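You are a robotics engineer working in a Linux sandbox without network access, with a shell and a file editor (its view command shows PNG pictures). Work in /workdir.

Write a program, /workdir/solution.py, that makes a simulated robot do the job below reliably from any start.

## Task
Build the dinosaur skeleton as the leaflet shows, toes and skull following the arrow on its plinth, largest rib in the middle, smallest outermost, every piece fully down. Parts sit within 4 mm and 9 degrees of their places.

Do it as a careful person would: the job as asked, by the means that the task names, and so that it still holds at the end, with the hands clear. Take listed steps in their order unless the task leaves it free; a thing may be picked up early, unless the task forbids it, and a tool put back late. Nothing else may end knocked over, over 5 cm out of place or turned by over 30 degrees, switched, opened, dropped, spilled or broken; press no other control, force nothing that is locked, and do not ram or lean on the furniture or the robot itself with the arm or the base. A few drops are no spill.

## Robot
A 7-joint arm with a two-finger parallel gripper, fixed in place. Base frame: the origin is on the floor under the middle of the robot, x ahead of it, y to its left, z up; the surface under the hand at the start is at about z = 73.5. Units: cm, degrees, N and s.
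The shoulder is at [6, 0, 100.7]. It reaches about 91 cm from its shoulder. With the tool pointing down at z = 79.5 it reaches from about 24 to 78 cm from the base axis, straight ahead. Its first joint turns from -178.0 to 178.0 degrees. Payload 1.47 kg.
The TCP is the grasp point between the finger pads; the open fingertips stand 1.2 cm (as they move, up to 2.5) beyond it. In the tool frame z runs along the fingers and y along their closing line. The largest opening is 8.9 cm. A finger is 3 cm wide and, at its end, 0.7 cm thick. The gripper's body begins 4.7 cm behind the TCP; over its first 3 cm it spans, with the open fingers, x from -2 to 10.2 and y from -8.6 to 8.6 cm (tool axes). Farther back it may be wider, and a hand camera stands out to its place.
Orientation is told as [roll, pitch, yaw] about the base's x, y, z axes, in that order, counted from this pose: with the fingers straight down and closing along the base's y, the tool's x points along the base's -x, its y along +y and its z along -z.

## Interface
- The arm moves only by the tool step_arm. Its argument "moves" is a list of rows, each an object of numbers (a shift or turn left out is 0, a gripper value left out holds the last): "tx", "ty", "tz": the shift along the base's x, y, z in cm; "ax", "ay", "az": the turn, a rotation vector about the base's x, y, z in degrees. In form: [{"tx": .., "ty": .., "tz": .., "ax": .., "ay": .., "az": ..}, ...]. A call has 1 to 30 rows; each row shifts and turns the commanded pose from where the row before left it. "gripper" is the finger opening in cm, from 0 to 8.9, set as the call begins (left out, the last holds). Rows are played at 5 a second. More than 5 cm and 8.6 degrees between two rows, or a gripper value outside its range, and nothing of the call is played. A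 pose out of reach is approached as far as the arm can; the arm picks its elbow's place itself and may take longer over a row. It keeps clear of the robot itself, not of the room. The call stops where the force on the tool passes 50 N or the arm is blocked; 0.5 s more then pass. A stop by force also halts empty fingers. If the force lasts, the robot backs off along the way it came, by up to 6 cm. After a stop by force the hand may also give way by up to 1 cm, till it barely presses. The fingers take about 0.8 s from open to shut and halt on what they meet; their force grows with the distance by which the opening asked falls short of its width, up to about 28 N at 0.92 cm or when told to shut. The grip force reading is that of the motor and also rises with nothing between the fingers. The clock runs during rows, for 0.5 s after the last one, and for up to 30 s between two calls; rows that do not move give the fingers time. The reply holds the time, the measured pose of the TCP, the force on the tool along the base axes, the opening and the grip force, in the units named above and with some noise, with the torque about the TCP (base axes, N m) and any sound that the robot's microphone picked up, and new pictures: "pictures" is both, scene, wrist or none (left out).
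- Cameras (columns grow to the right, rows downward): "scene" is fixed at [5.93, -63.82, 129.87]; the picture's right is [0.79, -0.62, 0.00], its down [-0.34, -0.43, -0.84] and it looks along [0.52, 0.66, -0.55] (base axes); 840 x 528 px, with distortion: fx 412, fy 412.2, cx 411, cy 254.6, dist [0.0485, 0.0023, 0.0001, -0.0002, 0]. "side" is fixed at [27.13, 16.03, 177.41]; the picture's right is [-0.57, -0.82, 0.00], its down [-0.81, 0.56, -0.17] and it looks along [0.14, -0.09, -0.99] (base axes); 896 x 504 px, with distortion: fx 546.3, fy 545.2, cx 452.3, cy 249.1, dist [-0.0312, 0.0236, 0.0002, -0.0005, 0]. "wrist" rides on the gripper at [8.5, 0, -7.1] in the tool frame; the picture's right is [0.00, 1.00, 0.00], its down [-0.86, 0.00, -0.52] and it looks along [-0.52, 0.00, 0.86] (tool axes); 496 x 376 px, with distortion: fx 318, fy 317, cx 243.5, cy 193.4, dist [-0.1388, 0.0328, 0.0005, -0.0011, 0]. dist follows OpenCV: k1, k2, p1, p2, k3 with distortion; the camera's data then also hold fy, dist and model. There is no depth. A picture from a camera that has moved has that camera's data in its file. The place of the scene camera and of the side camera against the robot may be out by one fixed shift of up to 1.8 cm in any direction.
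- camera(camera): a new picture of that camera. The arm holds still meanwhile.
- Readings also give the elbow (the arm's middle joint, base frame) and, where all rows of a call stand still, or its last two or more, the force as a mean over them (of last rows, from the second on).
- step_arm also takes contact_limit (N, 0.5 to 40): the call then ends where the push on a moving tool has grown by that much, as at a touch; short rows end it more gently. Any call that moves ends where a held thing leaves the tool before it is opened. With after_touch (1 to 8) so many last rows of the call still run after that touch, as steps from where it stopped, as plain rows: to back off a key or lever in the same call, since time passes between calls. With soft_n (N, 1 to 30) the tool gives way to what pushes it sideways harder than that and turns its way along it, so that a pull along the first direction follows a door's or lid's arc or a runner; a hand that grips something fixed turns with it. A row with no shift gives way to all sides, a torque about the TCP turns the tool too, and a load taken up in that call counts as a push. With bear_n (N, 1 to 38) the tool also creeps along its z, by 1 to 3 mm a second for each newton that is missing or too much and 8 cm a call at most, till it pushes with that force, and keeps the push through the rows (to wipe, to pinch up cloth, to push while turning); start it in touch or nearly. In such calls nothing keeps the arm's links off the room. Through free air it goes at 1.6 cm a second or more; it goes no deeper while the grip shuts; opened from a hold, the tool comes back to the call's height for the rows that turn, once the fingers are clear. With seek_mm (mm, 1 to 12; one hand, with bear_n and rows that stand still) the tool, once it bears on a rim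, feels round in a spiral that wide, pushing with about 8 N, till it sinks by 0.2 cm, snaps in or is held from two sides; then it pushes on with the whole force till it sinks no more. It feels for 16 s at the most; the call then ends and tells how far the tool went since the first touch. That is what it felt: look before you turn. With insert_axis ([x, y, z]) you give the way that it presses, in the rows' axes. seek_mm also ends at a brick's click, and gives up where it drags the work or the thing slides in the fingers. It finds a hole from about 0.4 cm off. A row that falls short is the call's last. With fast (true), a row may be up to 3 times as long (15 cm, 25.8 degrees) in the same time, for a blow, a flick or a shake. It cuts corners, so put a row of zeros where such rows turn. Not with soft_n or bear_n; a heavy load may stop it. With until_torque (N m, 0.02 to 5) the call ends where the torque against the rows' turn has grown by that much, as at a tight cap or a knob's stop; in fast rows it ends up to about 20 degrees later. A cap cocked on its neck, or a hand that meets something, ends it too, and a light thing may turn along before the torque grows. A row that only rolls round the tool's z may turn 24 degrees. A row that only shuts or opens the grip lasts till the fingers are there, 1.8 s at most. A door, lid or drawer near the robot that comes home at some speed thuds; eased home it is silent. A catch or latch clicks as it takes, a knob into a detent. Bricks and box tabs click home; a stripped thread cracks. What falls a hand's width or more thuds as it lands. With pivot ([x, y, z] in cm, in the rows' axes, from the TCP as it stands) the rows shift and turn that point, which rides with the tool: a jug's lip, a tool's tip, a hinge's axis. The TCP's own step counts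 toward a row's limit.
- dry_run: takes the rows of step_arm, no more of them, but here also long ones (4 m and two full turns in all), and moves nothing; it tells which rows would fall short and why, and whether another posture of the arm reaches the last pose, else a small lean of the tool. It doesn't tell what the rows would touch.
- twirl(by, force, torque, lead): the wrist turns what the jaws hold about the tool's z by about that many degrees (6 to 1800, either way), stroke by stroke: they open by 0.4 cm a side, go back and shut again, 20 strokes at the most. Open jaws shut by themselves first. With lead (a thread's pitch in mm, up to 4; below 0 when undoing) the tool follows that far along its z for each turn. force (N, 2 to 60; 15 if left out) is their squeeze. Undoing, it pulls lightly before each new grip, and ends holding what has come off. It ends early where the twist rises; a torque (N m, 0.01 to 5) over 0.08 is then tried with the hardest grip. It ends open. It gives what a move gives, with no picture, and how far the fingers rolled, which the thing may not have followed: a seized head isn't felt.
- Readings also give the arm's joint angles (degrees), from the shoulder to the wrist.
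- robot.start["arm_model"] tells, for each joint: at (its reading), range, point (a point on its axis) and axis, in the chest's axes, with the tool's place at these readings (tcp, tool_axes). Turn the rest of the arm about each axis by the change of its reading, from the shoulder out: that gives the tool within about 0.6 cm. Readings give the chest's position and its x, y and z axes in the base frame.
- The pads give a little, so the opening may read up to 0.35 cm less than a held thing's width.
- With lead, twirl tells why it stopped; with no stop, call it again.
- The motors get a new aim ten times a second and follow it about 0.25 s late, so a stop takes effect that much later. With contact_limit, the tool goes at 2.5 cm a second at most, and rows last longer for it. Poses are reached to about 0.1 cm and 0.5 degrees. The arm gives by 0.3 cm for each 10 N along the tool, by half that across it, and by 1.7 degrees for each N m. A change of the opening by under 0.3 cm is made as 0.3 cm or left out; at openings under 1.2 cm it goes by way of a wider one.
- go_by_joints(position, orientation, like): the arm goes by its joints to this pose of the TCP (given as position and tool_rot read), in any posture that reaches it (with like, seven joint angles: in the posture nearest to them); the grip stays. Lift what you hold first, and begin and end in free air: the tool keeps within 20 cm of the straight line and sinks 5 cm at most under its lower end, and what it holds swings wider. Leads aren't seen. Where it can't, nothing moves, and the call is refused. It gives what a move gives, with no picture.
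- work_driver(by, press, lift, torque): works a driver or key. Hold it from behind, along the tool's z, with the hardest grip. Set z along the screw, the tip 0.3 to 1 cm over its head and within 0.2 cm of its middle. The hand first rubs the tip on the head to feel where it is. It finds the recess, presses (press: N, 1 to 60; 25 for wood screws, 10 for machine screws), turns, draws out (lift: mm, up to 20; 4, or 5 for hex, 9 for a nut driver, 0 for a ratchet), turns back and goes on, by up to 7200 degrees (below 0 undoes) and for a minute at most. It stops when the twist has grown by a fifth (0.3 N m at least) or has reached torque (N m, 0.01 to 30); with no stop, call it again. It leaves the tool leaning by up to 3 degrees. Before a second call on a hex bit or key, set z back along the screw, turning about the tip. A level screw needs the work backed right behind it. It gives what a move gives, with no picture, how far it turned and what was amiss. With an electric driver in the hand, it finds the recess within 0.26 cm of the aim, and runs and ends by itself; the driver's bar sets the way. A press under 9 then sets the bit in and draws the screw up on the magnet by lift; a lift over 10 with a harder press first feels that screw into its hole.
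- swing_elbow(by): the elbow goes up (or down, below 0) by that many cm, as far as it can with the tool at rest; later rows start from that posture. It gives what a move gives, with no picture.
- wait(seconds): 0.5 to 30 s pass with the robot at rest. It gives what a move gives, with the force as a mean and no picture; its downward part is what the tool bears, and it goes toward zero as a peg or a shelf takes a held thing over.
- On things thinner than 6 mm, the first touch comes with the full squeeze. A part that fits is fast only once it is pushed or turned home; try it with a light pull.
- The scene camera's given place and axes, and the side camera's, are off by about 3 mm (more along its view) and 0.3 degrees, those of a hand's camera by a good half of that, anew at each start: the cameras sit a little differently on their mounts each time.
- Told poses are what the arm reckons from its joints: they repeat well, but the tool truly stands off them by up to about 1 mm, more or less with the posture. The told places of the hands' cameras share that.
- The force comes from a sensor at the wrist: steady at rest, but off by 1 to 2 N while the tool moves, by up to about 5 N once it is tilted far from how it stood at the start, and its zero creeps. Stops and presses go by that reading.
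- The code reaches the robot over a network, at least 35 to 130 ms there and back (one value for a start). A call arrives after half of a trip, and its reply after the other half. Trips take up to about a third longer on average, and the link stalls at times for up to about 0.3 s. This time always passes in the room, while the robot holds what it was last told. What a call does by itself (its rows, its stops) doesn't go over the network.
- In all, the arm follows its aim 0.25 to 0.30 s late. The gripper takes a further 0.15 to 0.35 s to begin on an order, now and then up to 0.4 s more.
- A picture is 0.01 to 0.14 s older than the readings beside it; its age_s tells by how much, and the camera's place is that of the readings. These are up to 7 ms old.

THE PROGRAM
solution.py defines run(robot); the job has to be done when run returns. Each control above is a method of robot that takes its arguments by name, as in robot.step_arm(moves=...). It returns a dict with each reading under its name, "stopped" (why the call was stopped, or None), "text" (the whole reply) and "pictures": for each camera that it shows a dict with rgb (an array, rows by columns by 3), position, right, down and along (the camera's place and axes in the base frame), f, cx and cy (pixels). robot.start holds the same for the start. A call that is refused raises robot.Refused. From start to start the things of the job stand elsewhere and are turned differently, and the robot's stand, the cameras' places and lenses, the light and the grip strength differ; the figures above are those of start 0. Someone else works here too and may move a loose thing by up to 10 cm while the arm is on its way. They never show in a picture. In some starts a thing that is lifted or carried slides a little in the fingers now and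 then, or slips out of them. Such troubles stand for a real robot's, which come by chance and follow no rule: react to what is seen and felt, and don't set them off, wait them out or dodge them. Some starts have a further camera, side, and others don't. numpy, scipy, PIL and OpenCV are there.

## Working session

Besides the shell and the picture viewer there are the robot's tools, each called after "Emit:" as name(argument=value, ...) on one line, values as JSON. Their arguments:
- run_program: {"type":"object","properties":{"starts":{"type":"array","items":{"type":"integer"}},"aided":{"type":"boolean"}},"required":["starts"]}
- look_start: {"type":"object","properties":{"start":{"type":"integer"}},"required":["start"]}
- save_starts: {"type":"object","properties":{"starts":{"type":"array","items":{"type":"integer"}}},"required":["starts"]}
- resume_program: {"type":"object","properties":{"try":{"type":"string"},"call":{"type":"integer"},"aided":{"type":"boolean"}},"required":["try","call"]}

Start 0 reads:
time_s: 0.0
position: [39.57, -32.65, 101.43]
tool_rot: [0.0, 0.0, 0.0]
ft_force: [0.0, 0.0, 0.0]
torque: [0.0, 0.0, 0.0]
grip_width: 8.88
grasp_force: 0.0
joint angles: [-43.8, -1.7, -0.4, 111.1, 0.0, 70.7, 135.8]
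elbow: [9.09, -3.0, 130.09]
chest position: [-0.01, 0.0, 100.7]
chest axes: [[1.0, 0.0, 0.0], [0.0, 1.0, 0.0], [0.0, 0.0, 1.0]]
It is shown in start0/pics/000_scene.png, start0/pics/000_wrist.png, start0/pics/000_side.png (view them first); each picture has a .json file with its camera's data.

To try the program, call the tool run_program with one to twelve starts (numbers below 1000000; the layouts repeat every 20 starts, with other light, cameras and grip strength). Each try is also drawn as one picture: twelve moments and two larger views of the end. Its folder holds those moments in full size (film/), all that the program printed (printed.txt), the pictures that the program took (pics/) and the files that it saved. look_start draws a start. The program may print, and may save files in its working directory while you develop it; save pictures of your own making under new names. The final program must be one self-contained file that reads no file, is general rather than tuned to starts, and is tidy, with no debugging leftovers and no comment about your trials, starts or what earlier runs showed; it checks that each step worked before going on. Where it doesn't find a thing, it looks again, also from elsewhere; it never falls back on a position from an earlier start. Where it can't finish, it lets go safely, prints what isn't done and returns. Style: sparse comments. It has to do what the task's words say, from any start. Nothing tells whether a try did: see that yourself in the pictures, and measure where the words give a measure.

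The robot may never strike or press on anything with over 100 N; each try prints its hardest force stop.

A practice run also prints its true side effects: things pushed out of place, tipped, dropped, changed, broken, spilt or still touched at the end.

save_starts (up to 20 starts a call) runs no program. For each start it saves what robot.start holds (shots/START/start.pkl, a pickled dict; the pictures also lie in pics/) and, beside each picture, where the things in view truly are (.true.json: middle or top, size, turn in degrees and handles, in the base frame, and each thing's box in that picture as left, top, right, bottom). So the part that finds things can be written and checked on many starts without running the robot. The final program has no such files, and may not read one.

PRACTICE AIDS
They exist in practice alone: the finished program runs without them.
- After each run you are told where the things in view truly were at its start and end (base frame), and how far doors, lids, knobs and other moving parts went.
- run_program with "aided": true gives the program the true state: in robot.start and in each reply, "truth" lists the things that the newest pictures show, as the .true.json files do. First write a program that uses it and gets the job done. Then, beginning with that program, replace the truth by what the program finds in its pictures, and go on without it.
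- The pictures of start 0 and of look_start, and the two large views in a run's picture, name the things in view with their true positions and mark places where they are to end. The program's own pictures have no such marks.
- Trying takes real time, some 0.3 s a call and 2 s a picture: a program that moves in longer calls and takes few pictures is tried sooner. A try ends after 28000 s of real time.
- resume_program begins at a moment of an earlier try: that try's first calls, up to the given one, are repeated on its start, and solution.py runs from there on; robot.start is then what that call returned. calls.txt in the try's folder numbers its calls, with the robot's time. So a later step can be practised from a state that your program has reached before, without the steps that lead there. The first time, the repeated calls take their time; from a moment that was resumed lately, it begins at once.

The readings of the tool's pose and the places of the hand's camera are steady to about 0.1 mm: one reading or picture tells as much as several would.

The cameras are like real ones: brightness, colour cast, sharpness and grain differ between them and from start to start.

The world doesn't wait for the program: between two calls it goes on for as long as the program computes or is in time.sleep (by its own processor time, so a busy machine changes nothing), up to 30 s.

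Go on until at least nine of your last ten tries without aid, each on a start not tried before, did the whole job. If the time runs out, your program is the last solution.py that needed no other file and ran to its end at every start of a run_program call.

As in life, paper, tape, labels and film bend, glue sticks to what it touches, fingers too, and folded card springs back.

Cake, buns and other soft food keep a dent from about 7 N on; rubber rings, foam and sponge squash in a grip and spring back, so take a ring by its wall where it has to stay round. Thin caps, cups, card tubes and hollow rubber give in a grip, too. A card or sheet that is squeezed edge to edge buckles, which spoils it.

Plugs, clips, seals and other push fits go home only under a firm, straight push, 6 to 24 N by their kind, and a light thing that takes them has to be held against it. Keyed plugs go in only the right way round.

```bash
cd /workdir; ls -laR . | head -50; cat start0/pics/*.json; nproc; free -g
```

```text
.:
total 16
drwxr-xr-x  4 agent agent 4096 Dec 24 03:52 .
drwxr-xr-x 22 root  root  4096 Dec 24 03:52 ..
drwxr-xr-x  2 agent agent 4096 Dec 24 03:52 pics
drwxr-xr-x  3 agent agent 4096 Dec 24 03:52 start0

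./pics:
total 8
drwxr-xr-x 2 agent agent 4096 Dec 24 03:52 .
drwxr-xr-x 4 agent agent 4096 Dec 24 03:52 ..

./start0:
total 12
drwxr-xr-x 3 agent agent 4096 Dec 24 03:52 .
drwxr-xr-x 4 agent agent 4096 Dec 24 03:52 ..
drwxr-xr-x 2 agent agent 4096 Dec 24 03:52 pics

./start0/pics:
total 1336
drwxr-xr-x 2 agent agent   4096 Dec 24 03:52 .
drwxr-xr-x 3 agent agent   4096 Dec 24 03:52 ..
-rw-r--r-- 1 agent agent    269 Jan  1  1970 000_scene.json
-rw-r--r-- 1 agent agent 560813 Jan  1  1970 000_scene.png
-rw-r--r-- 1 agent agent    275 Jan  1  1970 000_side.json
-rw-r--r-- 1 agent agent 563721 Jan  1  1970 000_side.png
-rw-r--r-- 1 agent agent    275 Jan  1  1970 000_wrist.json
-rw-r--r-- 1 agent agent 217923 Jan  1  1970 000_wrist.png
{"position": [5.93, -63.82, 129.87], "right": [0.785, -0.6195, 0.0], "down": [-0.34, -0.4308, -0.836], "along": [0.5179, 0.6562, -0.5488], "f": 412.0, "cx": 411.0, "cy": 254.6, "fy": 412.2, "dist": [0.0485, 0.0023, 0.0001, -0.0002, 0], "model": "radial", "age_s": 0.03}{"position": [27.13, 16.03, 177.41], "right": [-0.5663, -0.8242, 0.0], "down": [-0.8128, 0.5585, -0.1657], "along": [0.1366, -0.0939, -0.9862], "f": 546.3, "cx": 452.3, "cy": 249.1, "fy": 545.2, "dist": [-0.0312, 0.0236, 0.0002, -0.0005, 0], "model": "radial", "age_s": 0.04}{"position": [31.06, -32.74, 108.44], "right": [0.0005, 1.0, -0.0006], "down": [0.8562, -0.0002, 0.5168], "along": [0.5168, -0.0008, -0.8562], "f": 318.0, "cx": 243.5, "cy": 193.4, "fy": 317.0, "dist": [-0.1388, 0.0328, 0.0005, -0.0011, 0], "model": "radial", "age_s": 0.022}2
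               total        used        free      shared  buff/cache   available
Mem:               3           0           3           0           0           3
Swap:              0           0           0
```

View /workdir/start0/pics/000_scene.png

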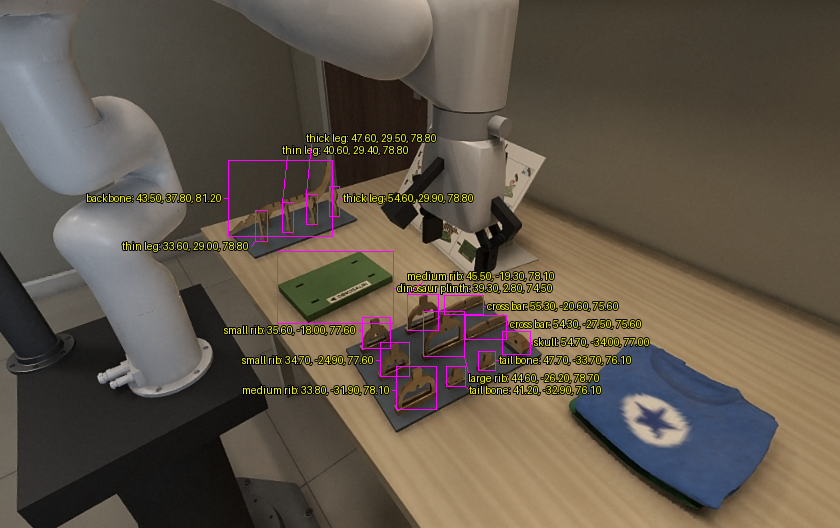

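View /workdir/start0/pics/000_wrist.png

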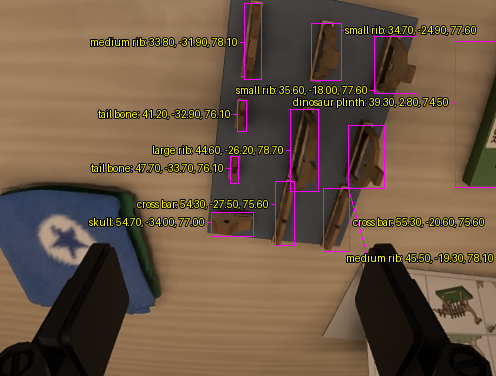

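View /workdir/start0/pics/000_side.png

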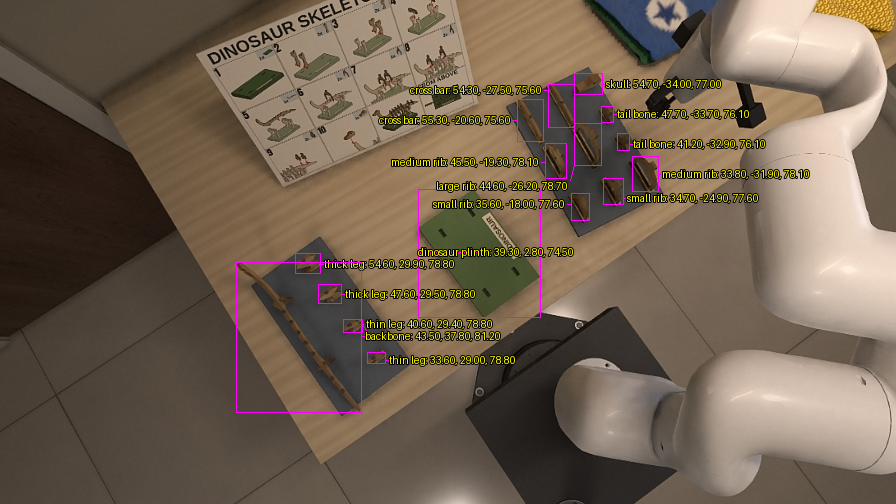

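Emit:
save_starts(starts=[0,1,2,3,4,5,6,7,8,9,10,11,12,13,14,15,16,17,18,19])

```text
shots/0: start.pkl, pics/000_scene.true.json, pics/000_wrist.true.json, pics/000_side.true.json
shots/1: start.pkl, pics/000_scene.true.json, pics/000_wrist.true.json, pics/000_side.true.json
shots/2: start.pkl, pics/000_scene.true.json, pics/000_wrist.true.json, pics/000_side.true.json
shots/3: start.pkl, pics/000_scene.true.json, pics/000_wrist.true.json, pics/000_side.true.json
shots/4: start.pkl, pics/000_scene.true.json, pics/000_wrist.true.json, pics/000_side.true.json
shots/5: start.pkl, pics/000_scene.true.json, pics/000_wrist.true.json, pics/000_side.true.json
shots/6: start.pkl, pics/000_scene.true.json, pics/000_wrist.true.json, pics/000_side.true.json
shots/7: start.pkl, pics/000_scene.true.json, pics/000_wrist.true.json, pics/000_side.true.json
shots/8: start.pkl, pics/000_scene.true.json, pics/000_wrist.true.json, pics/000_side.true.json
shots/9: start.pkl, pics/000_scene.true.json, pics/000_wrist.true.json, pics/000_side.true.json
shots/10: start.pkl, pics/000_scene.true.json, pics/000_wrist.true.json, pics/000_side.true.json
shots/11: start.pkl, pics/000_scene.true.json, pics/000_wrist.true.json, pics/000_side.true.json
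shots/12: start.pkl, pics/000_scene.true.json, pics/000_wrist.true.json, pics/000_side.true.json
shots/13: start.pkl, pics/000_scene.true.json, pics/000_wrist.true.json, pics/000_side.true.json
shots/14: start.pkl, pics/000_scene.true.json, pics/000_wrist.true.json, pics/000_side.true.json
shots/15: start.pkl, pics/000_scene.true.json, pics/000_wrist.true.json, pics/000_side.true.json
shots/16: start.pkl, pics/000_scene.true.json, pics/000_wrist.true.json, pics/000_side.true.json
shots/17: start.pkl, pics/000_scene.true.json, pics/000_wrist.true.json, pics/000_side.true.json
shots/18: start.pkl, pics/000_scene.true.json, pics/000_wrist.true.json, pics/000_side.true.json
shots/19: start.pkl, pics/000_scene.true.json, pics/000_wrist.true.json, pics/000_side.true.json
```

Emit:
look_start(start=1)

```text
time_s: 0.0
position: [27.5, 41.14, 100.21]
tool_rot: [0.0, 0.0, 0.0]
ft_force: [0.0, 0.0, 0.0]
torque: [0.0, 0.0, 0.0]
grip_width: 8.88
grasp_force: 0.1
joint angles: [61.2, -2.3, 1.1, 113.7, 0.0, 68.6, -117.6]
elbow: [7.9, 3.6, 130.2]
chest position: [-0.01, 0.01, 100.7]
chest axes: [[1.0, 0.0, 0.0], [0.0, 1.0, 0.0], [0.0, 0.0, 1.0]]
pictures: runs/002_start1/pics/000_scene.png, runs/002_start1/pics/000_wrist.png, runs/002_start1/pics/000_side.png
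```

```bash
cd /workdir; ls -R shots/0; cat shots/0/pics/000_side.true.json; echo; python3 -c "
import pickle,sys
print(sys.version)
import cv2,scipy,numpy;print(cv2.__version__,scipy.__version__,numpy.__version__)
s=pickle.load(open('shots/0/start.pkl','rb'))
for k,v in s.items():
    if k!='pictures': print(k,v)
    else:
        for c,d in v.items(): print(c,{a:(b if a!='rgb' else b.shape) for a,b in d.items()})
"; pip list 2>/dev/null; which gcc g++ cc
```

```text
shots/0:
pics
start.pkl

shots/0/pics:
000_scene.json
000_scene.png
000_scene.true.json
000_side.json
000_side.png
000_side.true.json
000_wrist.json
000_wrist.png
000_wrist.true.json
{"time_s": 0.0, "things": [{"name": "dinosaur plinth", "centre": [39.3, 2.8, 74.5], "size": [21.0, 13.0, 2.0], "yaw": 2.0, "tilt": 0, "foot_top_z": [73.5, 75.5], "box": [418, 189, 540, 317]}, {"name": "thin leg", "centre": [33.6, 29.0, 78.8], "size": [3.0, 0.5, 9.0], "yaw": -87.0, "tilt": 0, "foot_top_z": [74.3, 83.3], "box": [367, 352, 385, 363]}, {"name": "thin leg", "centre": [40.6, 29.4, 78.8], "size": [3.0, 0.5, 9.0], "yaw": -87.0, "tilt": 0, "foot_top_z": [74.3, 83.3], "box": [343, 319, 362, 332]}, {"name": "thick leg", "centre": [47.6, 29.5, 78.8], "size": [4.1, 0.5, 9.0], "yaw": -87.0, "tilt": 0, "foot_top_z": [74.3, 83.3], "box": [318, 284, 341, 303]}, {"name": "thick leg", "centre": [54.6, 29.9, 78.8], "size": [4.1, 0.5, 9.0], "yaw": -87.0, "tilt": 0, "foot_top_z": [74.3, 83.3], "box": [295, 253, 320, 273]}, {"name": "cross bar", "centre": [55.3, -20.6, 75.6], "size": [0.5, 9.4, 2.6], "yaw": -98.0, "tilt": 0, "foot_top_z": [74.3, 76.9], "box": [517, 99, 543, 141]}, {"name": "cross bar", "centre": [54.3, -27.5, 75.6], "size": [0.5, 9.4, 2.6], "yaw": -98.0, "tilt": 0, "foot_top_z": [74.3, 76.9], "box": [548, 84, 574,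 127]}, {"name": "backbone", "centre": [43.5, 37.8, 81.2], "size": [32.0, 0.5, 12.6], "yaw": -177.0, "tilt": 0, "foot_top_z": [74.9, 87.5], "box": [236, 262, 361, 412]}, {"name": "small rib", "centre": [35.6, -18.0, 77.6], "size": [0.5, 5.4, 6.6], "yaw": -98.0, "tilt": 0, "foot_top_z": [74.3, 80.9], "box": [571, 193, 589, 220]}, {"name": "medium rib", "centre": [33.8, -31.9, 78.1], "size": [0.5, 6.8, 7.7], "yaw": -98.0, "tilt": 0, "foot_top_z": [74.3, 82.0], "box": [632, 156, 658, 191]}, {"name": "large rib", "centre": [44.6, -26.2, 78.7], "size": [0.5, 8.2, 8.8], "yaw": -98.0, "tilt": 0, "foot_top_z": [74.3, 83.1], "box": [574, 123, 601, 165]}, {"name": "medium rib", "centre": [45.5, -19.3, 78.1], "size": [0.5, 6.8, 7.7], "yaw": -98.0, "tilt": 0, "foot_top_z": [74.3, 82.0], "box": [545, 143, 566, 178]}, {"name": "small rib", "centre": [34.7, -24.9, 77.6], "size": [0.5, 5.4, 6.6], "yaw": -98.0, "tilt": 0, "foot_top_z": [74.3, 80.9], "box": [603, 178, 623, 204]}, {"name": "tail bone", "centre": [41.2, -32.9, 76.1], "size": [0.5, 3.4, 3.6], "yaw": -98.0, "tilt": 0, "foot_top_z": [74.3, 77.9], "box": [617, 133, 629, 150]}, {"name": "tail bone", "centre": [47.7, -33.7, 76.1], "size": [0.5, 3.4, 3.6], "yaw": -98.0, "tilt": 0, "foot_top_z": [74.3, 77.9], "box": [601, 106, 613, 122]}, {"name": "skull", "centre": [54.7, -34.0, 77.0], "size": [5.2, 1.5, 2.6], "yaw": -98.0, "tilt": 4, "foot_top_z": [75.5, 78.4], "box": [574, 73, 602, 94]}]}
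3.13.15 (main, Aug  5 2026, 12:25:43) [GCC 15.3.0]
4.12.0 1.16.1 2.3.5
stopped None
text time_s: 0.0
position: [39.57, -32.65, 101.43]
tool_rot: [0.0, 0.0, 0.0]
ft_force: [0.0, 0.0, 0.0]
torque: [0.0, 0.0, 0.0]
grip_width: 8.88
grasp_force: 0.0
joint angles: [-43.8, -1.7, -0.4, 111.1, 0.0, 70.7, 135.8]
elbow: [9.09, -3.0, 130.09]
chest position: [-0.01, 0.0, 100.7]
chest axes: [[1.0, 0.0, 0.0], [0.0, 1.0, 0.0], [0.0, 0.0, 1.0]]
time_s 0.0
position [39.57, -32.65, 101.43]
tool_rot [0.0, 0.0, 0.0]
ft_force [0.0, 0.0, 0.0]
torque [0.0, 0.0, 0.0]
grip_width 8.88
grasp_force 0.0
joint angles [-43.8, -1.7, -0.4, 111.1, 0.0, 70.7, 135.8]
elbow [9.09, -3.0, 130.09]
chest position [-0.01, 0.0, 100.7]
chest axes [[1.0, 0.0, 0.0], [0.0, 1.0, 0.0], [0.0, 0.0, 1.0]]
scene {'position': array([  5.93, -63.82, 129.87]), 'right': array([ 0.785 , -0.6195,  0.    ]), 'down': array([-0.34  , -0.4308, -0.836 ]), 'along': array([ 0.5179,  0.6562, -0.5488]), 'f': 412.0, 'cx': 411.0, 'cy': 254.6, 'fy': 412.2, 'dist': array([ 0.0485,  0.0023,  0.0001, -0.0002,  0.    ]), 'model': 'radial', 'age_s': 0.03, 'rgb': (528, 840, 3)}
wrist {'position': array([ 31.06, -32.74, 108.44]), 'right': array([ 5.e-04,  1.e+00, -6.e-04]), 'down': array([ 8.562e-01, -2.000e-04,  5.168e-01]), 'along': array([ 5.168e-01, -8.000e-04, -8.562e-01]), 'f': 318.0, 'cx': 243.5, 'cy': 193.4, 'fy': 317.0, 'dist': array([-0.1388,  0.0328,  0.0005, -0.0011,  0.    ]), 'model': 'radial', 'age_s': 0.022, 'rgb': (376, 496, 3)}
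side {'position': array([ 27.13,  16.03, 177.41]), 'right': array([-0.5663, -0.8242,  0.    ]), 'down': array([-0.8128,  0.5585, -0.1657]), 'along': array([ 0.1366, -0.0939, -0.9862]), 'f': 546.3, 'cx': 452.3, 'cy': 249.1, 'fy': 545.2, 'dist': array([-0.0312,  0.0236,  0.0002, -0.0005,  0.    ]), 'model': 'radial', 'age_s': 0.04, 'rgb': (504, 896, 3)}
arm_model {'at': [-43.78, -1.73, -0.43, 111.1, -0.02, 70.65, 135.8], 'range': [[-175.0, 175.0], [-116.0, 118.0], [-175.0, 175.0], [-3.0, 181.0], [-175.0, 175.0], [-95.0, 178.0], [-175.0, 175.0]], 'point': [[6.0, 0.0, 0.0], [6.0, 0.0, 0.0], [5.36, 0.61, 29.29], [9.12, -3.05, 29.45], [34.13, -27.37, 25.4], [34.13, -27.37, 25.4], [39.57, -32.67, 15.7]], 'axis': [[0.0, 0.0, 1.0], [0.6919, 0.722, 0.0], [-0.0218, 0.0209, 0.9995], [0.6973, 0.7168, 0.0002], [0.6763, -0.6578, -0.3316], [0.6972, 0.7169, -0.0001], [-0.0002, 0.0001, -1.0]], 'slides': [False, False, False, False, False, False, False], 'tcp': [39.57, -32.66, 0.72], 'tool_axes': [[-1.0, 0.0, 0.0002], [0.0, 1.0, 0.0001], [-0.0002, 0.0001, -1.0]]}which: no gcc in (/usr/local/sbin:/usr/local/bin:/usr/sbin:/usr/bin:/sbin:/bin)
which: no g++ in (/usr/local/sbin:/usr/local/bin:/usr/sbin:/usr/bin:/sbin:/bin)
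which: no cc in (/usr/local/sbin:/usr/local/bin:/usr/sbin:/usr/bin:/sbin:/bin)
```

View /workdir/runs/002_start1/pics/000_scene.png

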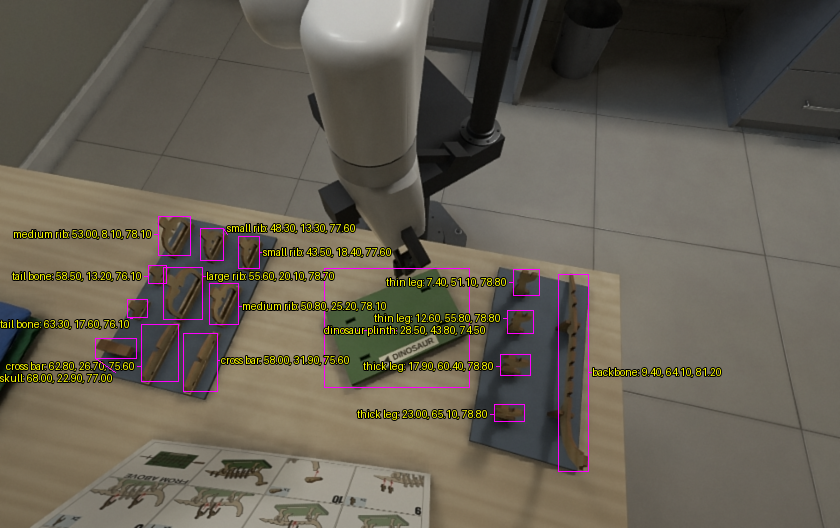

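View /workdir/runs/002_start1/pics/000_side.png

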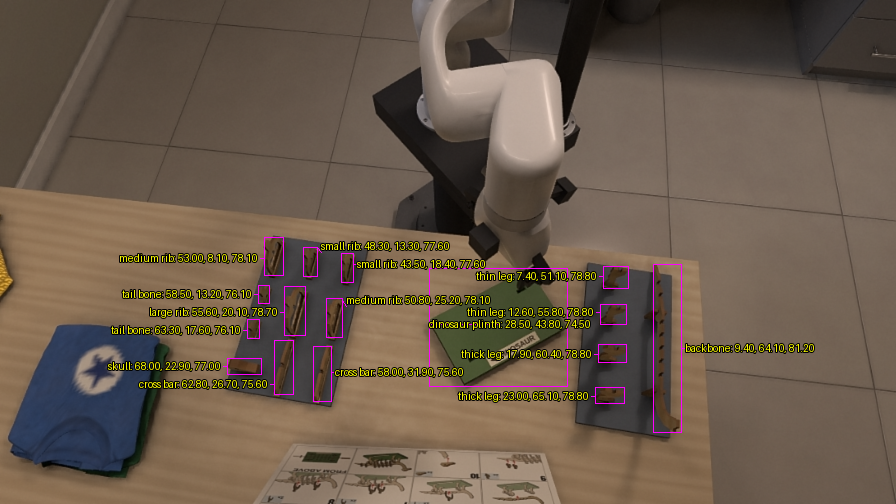

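```bash
cd /workdir; mkdir -p dev; cat > dev/tab.py <<'E'
import pickle,json,numpy as np,glob
for s in range(20):
    st=pickle.load(open(f'shots/{s}/start.pkl','rb'))
    T={}
    for f in glob.glob(f'shots/{s}/pics/*.true.json'):
        for t in json.load(open(f))['things']:
            T[(t['name'],tuple(t['centre']))]=t
    print('==',s,st['position'],st['tool_rot'],st['joint angles'],st['chest position'],{c:(d['rgb'].shape[:2],d['f'],list(map(int,d['position']))) for c,d in st['pictures'].items()})
    print('  '+'; '.join(f"{t['name'][:9]} {t['centre']} {t['yaw']:.0f}" for t in T.values() if t['name'] in('dinosaur plinth','backbone','skull','large rib')), len(T))
    if s<2: print([ (t['name'],t['size']) for t in T.values()])
    sz=sorted((t['name'],tuple(t['size'])) for t in T.values())
    if s==0: sz0=sz
    if sz!=sz0: print('DIFF',set(sz)-set(sz0))
E
python3 dev/tab.py
python3 -c "
from PIL import Image
for cam in ['scene']:
  for k in range(2):
    W=Image.new('RGB',(640*3,402*4))
    for i in range(10):
        W.paste(Image.open(f'shots/{k*10+i}/pics/000_{cam}.png').resize((640,402)),((i%3)*640,(i//3)*402))
    W.save(f'pics/m_{cam}{k}.png')
W=Image.new('RGB',(400*5,303*4))
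for i in range(20):
    W.paste(Image.open(f'shots/{i}/pics/000_wrist.png').resize((400,303)),((i%5)*400,(i//5)*303))
W.save('pics/m_wrist.png')
"
```

```text
== 0 [39.57, -32.65, 101.43] [0.0, 0.0, 0.0] [-43.8, -1.7, -0.4, 111.1, 0.0, 70.7, 135.8] [-0.01, 0.0, 100.7] {'scene': ((528, 840), 412.0, [5, -63, 129]), 'wrist': ((376, 496), 318.0, [31, -32, 108]), 'side': ((504, 896), 546.3, [27, 16, 177])}
  dinosaur  [39.3, 2.8, 74.5] 2; backbone [43.5, 37.8, 81.2] -177; large rib [44.6, -26.2, 78.7] -98; skull [54.7, -34.0, 77.0] -98 16
[('dinosaur plinth', [21.0, 13.0, 2.0]), ('thin leg', [3.0, 0.5, 9.0]), ('thin leg', [3.0, 0.5, 9.0]), ('thick leg', [4.1, 0.5, 9.0]), ('thick leg', [4.1, 0.5, 9.0]), ('cross bar', [0.5, 9.4, 2.6]), ('cross bar', [0.5, 9.4, 2.6]), ('backbone', [32.0, 0.5, 12.6]), ('small rib', [0.5, 5.4, 6.6]), ('medium rib', [0.5, 6.8, 7.7]), ('large rib', [0.5, 8.2, 8.8]), ('medium rib', [0.5, 6.8, 7.7]), ('small rib', [0.5, 5.4, 6.6]), ('tail bone', [0.5, 3.4, 3.6]), ('tail bone', [0.5, 3.4, 3.6]), ('skull', [5.2, 1.5, 2.6])]
== 1 [27.5, 41.14, 100.21] [0.0, 0.0, 0.0] [61.2, -2.3, 1.1, 113.7, 0.0, 68.6, -117.6] [-0.01, 0.01, 100.7] {'scene': ((528, 840), 426.9, [39, 64, 145]), 'wrist': ((376, 496), 318.0, [18, 41, 107]), 'side': ((504, 896), 571.3, [54, 62, 174])}
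  dinosaur  [28.5, 43.8, 74.5] 170; backbone [9.4, 64.1, 81.2] -138; large rib [55.6, 20.1, 78.7] -47; skull [68.0, 22.9, 77.0] -47 16
[('dinosaur plinth', [21.0, 13.0, 2.0]), ('thin leg', [3.0, 0.5, 9.0]), ('thin leg', [3.0, 0.5, 9.0]), ('thick leg', [4.1, 0.5, 9.0]), ('thick leg', [4.1, 0.5, 9.0]), ('cross bar', [0.5, 9.4, 2.6]), ('cross bar', [0.5, 9.4, 2.6]), ('backbone', [32.0, 0.5, 12.6]), ('small rib', [0.5, 5.4, 6.6]), ('medium rib', [0.5, 6.8, 7.7]), ('large rib', [0.5, 8.2, 8.8]), ('medium rib', [0.5, 6.8, 7.7]), ('small rib', [0.5, 5.4, 6.6]), ('tail bone', [0.5, 3.4, 3.6]), ('tail bone', [0.5, 3.4, 3.6]), ('skull', [5.2, 1.5, 2.6])]
== 2 [32.26, -20.86, 97.95] [0.0, 0.0, 0.1] [-44.4, -27.0, 5.2, 140.4, 2.6, 66.5, 139.1] [0.01, -0.0, 100.69] {'scene': ((528, 840), 313.3, [21, 63, 129]), 'wrist': ((376, 496), 318.0, [23, -20, 104]), 'side': ((504, 896), 469.4, [13, 19, 175])}
  dinosaur  [42.7, -0.3, 74.5] 24; backbone [36.4, 36.7, 81.2] -171; large rib [39.6, -26.9, 78.7] -85; skull [51.1, -32.3, 77.0] -85 16
== 3 [28.13, -32.09, 98.15] [0.0, 0.0, -0.1] [-55.8, -15.8, 0.3, 130.9, 0.1, 64.9, 124.6] [0.01, -0.01, 100.7] {'scene': ((528, 840), 382.0, [40, -64, 145]), 'wrist': ((376, 496), 318.0, [19, -32, 105]), 'side': ((504, 896), 544.3, [22, 20, 176])}
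  dinosaur  [45.5, 7.1, 74.5] -37; backbone [44.3, 37.7, 81.2] 172; large rib [43.4, -26.8, 78.7] -92; skull [54.2, -33.6, 77.0] -92 16
== 4 [15.17, 44.95, 102.08] [0.0, 0.0, -0.1] [75.2, -3.7, 3.2, 112.3, 0.2, 71.4, -101.7] [0.01, -0.0, 100.7] {'scene': ((528, 840), 318.4, [39, 64, 129]), 'wrist': ((376, 496), 318.0, [6, 45, 109]), 'side': ((504, 896), 407.7, [36, 0, 175])}
  dinosaur  [40.2, 35.5, 74.5] -85; backbone [9.1, 57.7, 81.2] -136; large rib [56.8, 13.2, 78.7] -52; skull [69.3, 15.1, 77.0] -52 16
== 5 [46.13, -3.88, 98.92] [0.0, 0.0, 0.0] [80.9, 61.8, -115.8, 122.6, 52.6, 93.9, 130.4] [0.0, -0.01, 100.69] {'scene': ((528, 840), 281.9, [40, 64, 145]), 'wrist': ((376, 496), 318.0, [37, -3, 105]), 'side': ((504, 896), 503.5, [17, 21, 179])}
  dinosaur  [35.7, 26.3, 74.5] 117; backbone [14.6, 55.5, 81.2] -143; large rib [60.3, 7.9, 78.7] -50; skull [72.8, 10.1, 77.0] -50 16
== 6 [37.59, -0.53, 108.13] [0.0, -0.1, 0.1] [75.0, -56.3, -43.6, 124.0, -35.8, 100.9, -140.7] [-0.04, -0.0, 100.71] {'scene': ((528, 840), 403.1, [21, -63, 129]), 'wrist': ((376, 496), 318.0, [29, 0, 115]), 'side': ((504, 896), 657.5, [13, 15, 213])}
  dinosaur  [38.7, 36.2, 74.5] 158; backbone [14.4, 63.6, 81.2] -137; large rib [59.7, 16.1, 78.7] -52; skull [72.2, 17.9, 77.0] -52 16
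== 7 [37.02, 12.81, 107.78] [0.0, 0.0, -0.1] [68.8, -35.2, -33.3, 124.1, -18.5, 86.7, -138.2] [-0.02, 0.01, 100.7] {'scene': ((528, 840), 329.8, [40, -63, 130]), 'wrist': ((376, 496), 318.0, [28, 12, 114]), 'side': ((504, 896), 386.3, [49, 10, 179])}
  dinosaur  [35.0, 46.2, 74.5] -146; backbone [14.0, 66.0, 81.2] -126; large rib [61.3, 23.5, 78.7] -43; skull [73.4, 27.3, 77.0] -43 16
== 8 [37.23, 38.3, 108.2] [-0.1, -0.1, 0.0] [50.0, 3.2, 0.8, 94.3, -0.1, 82.5, -129.1] [-0.0, 0.02, 100.69] {'scene': ((528, 840), 434.4, [39, -48, 129]), 'wrist': ((376, 496), 318.0, [28, 38, 115]), 'side': ((504, 896), 426.5, [37, 29, 182])}
  dinosaur  [32.4, 35.8, 74.5] -10; backbone [9.4, 61.6, 81.2] -134; large rib [52.8, 15.0, 78.7] -50; skull [65.3, 17.2, 77.0] -50 16
== 9 [45.13, -10.31, 106.02] [0.0, 0.0, 0.0] [-99.6, -43.5, 59.9, 114.0, 36.5, 91.2, 132.6] [-0.0, -0.01, 100.71] {'scene': ((528, 840), 419.8, [5, -63, 129]), 'wrist': ((376, 496), 318.0, [36, -10, 113]), 'side': ((504, 896), 447.8, [34, -8, 180])}
  dinosaur  [37.5, 4.3, 74.5] -122; backbone [42.2, 33.4, 81.2] -174; large rib [42.8, -31.6, 78.7] -92; skull [53.5, -38.4, 77.0] -92 16
== 10 [44.93, -11.12, 104.37] [-0.1, 0.1, 0.0] [-100.0, -43.7, 60.8, 116.6, 37.0, 88.7, 131.4] [-0.01, -0.0, 100.7] {'scene': ((528, 840), 388.8, [39, -63, 130]), 'wrist': ((376, 496), 318.0, [36, -11, 111]), 'side': ((504, 896), 512.7, [18, 29, 177])}
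  dinosaur  [39.4, 38.0, 74.5] 95; backbone [18.3, 58.1, 81.2] -131; large rib [62.1, 13.3, 78.7] -44; skull [74.3, 16.8, 77.0] -44 16
== 11 [44.84, -11.5, 100.0] [0.0, 0.1, 0.1] [-101.8, -47.1, 64.5, 122.4, 41.5, 84.4, 128.1] [0.02, 0.0, 100.71] {'scene': ((528, 840), 367.7, [22, -49, 129]), 'wrist': ((376, 496), 318.0, [36, -11, 107]), 'side': ((504, 896), 626.0, [0, -17, 175])}
  dinosaur  [32.4, -7.4, 74.5] 136; backbone [40.8, 23.3, 81.2] 179; large rib [40.0, -41.0, 78.7] -90; skull [51.0, -47.3, 77.0] -90 16
== 12 [46.09, 4.24, 104.32] [0.0, 0.0, 0.0] [89.1, -43.3, -60.4, 117.1, -36.6, 88.2, -141.5] [0.01, 0.01, 100.71] {'scene': ((528, 840), 281.9, [22, 49, 145]), 'wrist': ((376, 496), 318.0, [37, 4, 111]), 'side': ((504, 896), 503.8, [0, 36, 178])}
  dinosaur  [30.0, 34.9, 74.5] -127; backbone [6.5, 60.1, 81.2] -132; large rib [52.4, 16.1, 78.7] -42; skull [64.5, 20.0, 77.0] -42 16
== 13 [17.32, 33.82, 105.99] [-0.1, 0.0, -0.1] [72.6, -23.8, -0.9, 124.8, -0.4, 79.0, -108.1] [-0.01, 0.01, 100.69] {'scene': ((528, 840), 393.4, [40, -48, 129]), 'wrist': ((376, 496), 318.0, [8, 33, 113]), 'side': ((504, 896), 520.6, [11, 21, 181])}
  dinosaur  [35.4, 37.8, 74.5] -113; backbone [6.7, 59.9, 81.2] -127; large rib [53.8, 16.6, 78.7] -46; skull [66.1, 19.6, 77.0] -46 16
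== 14 [45.71, 7.35, 100.9] [0.3, 0.0, -0.2] [92.5, -43.3, -63.0, 122.0, -37.8, 82.9, -136.9] [0.01, -0.02, 100.7] {'scene': ((528, 840), 357.6, [22, -49, 129]), 'wrist': ((376, 496), 318.0, [37, 7, 107]), 'side': ((504, 896), 399.7, [17, -26, 181])}
  dinosaur  [41.3, -9.2, 74.5] -7; backbone [37.4, 29.7, 81.2] -180; large rib [38.1, -36.3, 78.7] -92; skull [48.9, -43.0, 77.0] -92 16
== 15 [19.47, 40.01, 105.72] [0.1, 0.0, 0.0] [69.9, -11.2, 1.3, 114.0, 0.3, 77.1, -108.9] [0.01, -0.0, 100.7] {'scene': ((528, 840), 316.0, [40, 64, 145]), 'wrist': ((376, 496), 318.0, [10, 39, 112]), 'side': ((504, 896), 643.1, [6, 13, 174])}
  dinosaur  [27.0, 37.9, 74.5] 51; backbone [7.0, 62.2, 81.2] -139; large rib [53.2, 16.7, 78.7] -51; skull [65.8, 18.6, 77.0] -51 16
== 16 [32.73, 14.66, 106.84] [0.0, 0.0, 0.1] [58.6, -37.3, -21.1, 130.5, -12.7, 85.0, -137.4] [0.0, -0.02, 100.71] {'scene': ((528, 840), 370.8, [21, -49, 145]), 'wrist': ((376, 496), 318.0, [24, 14, 113]), 'side': ((504, 896), 438.8, [35, 19, 183])}
  dinosaur  [45.5, 4.9, 74.5] -93; backbone [40.1, 35.7, 81.2] 178; large rib [39.8, -30.4, 78.7] -86; skull [51.3, -36.0, 77.0] -86 16
== 17 [22.78, 39.89, 107.06] [0.0, 0.1, -0.2] [67.0, -9.0, 0.1, 109.6, 0.1, 79.4, -112.7] [-0.0, 0.02, 100.71] {'scene': ((528, 840), 372.5, [40, 64, 145]), 'wrist': ((376, 496), 318.0, [14, 39, 114]), 'side': ((504, 896), 565.6, [31, 2, 179])}
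  dinosaur  [42.0, 27.2, 74.5] 111; backbone [17.0, 50.8, 81.2] -142; large rib [63.9, 6.7, 78.7] -48; skull [76.3, 9.4, 77.0] -48 16
== 18 [42.1, 32.89, 102.59] [0.0, 0.0, 0.0] [40.0, 1.8, 2.4, 105.1, -0.1, 73.0, -137.6] [0.01, -0.01, 100.69] {'scene': ((528, 840), 385.6, [40, -48, 145]), 'wrist': ((376, 496), 318.0, [33, 32, 109]), 'side': ((504, 896), 657.5, [14, 5, 211])}
  dinosaur  [41.6, 46.9, 74.5] 171; backbone [17.2, 64.8, 81.2] -133; large rib [63.8, 19.2, 78.7] -43; skull [76.0, 22.8, 77.0] -43 16
== 19 [43.54, -21.6, 106.95] [0.0, 0.0, 0.0] [-47.0, -9.3, 15.6, 109.8, 2.5, 79.2, 148.0] [0.01, 0.0, 100.71] {'scene': ((528, 840), 359.7, [6, -64, 145]), 'wrist': ((376, 496), 318.0, [35, -21, 113]), 'side': ((504, 896), 433.1, [17, -22, 179])}
  dinosaur  [45.1, -0.4, 74.5] -8; backbone [41.9, 29.2, 81.2] 179; large rib [45.1, -36.5, 78.7] -89; skull [56.2, -42.7, 77.0] -89 16
```

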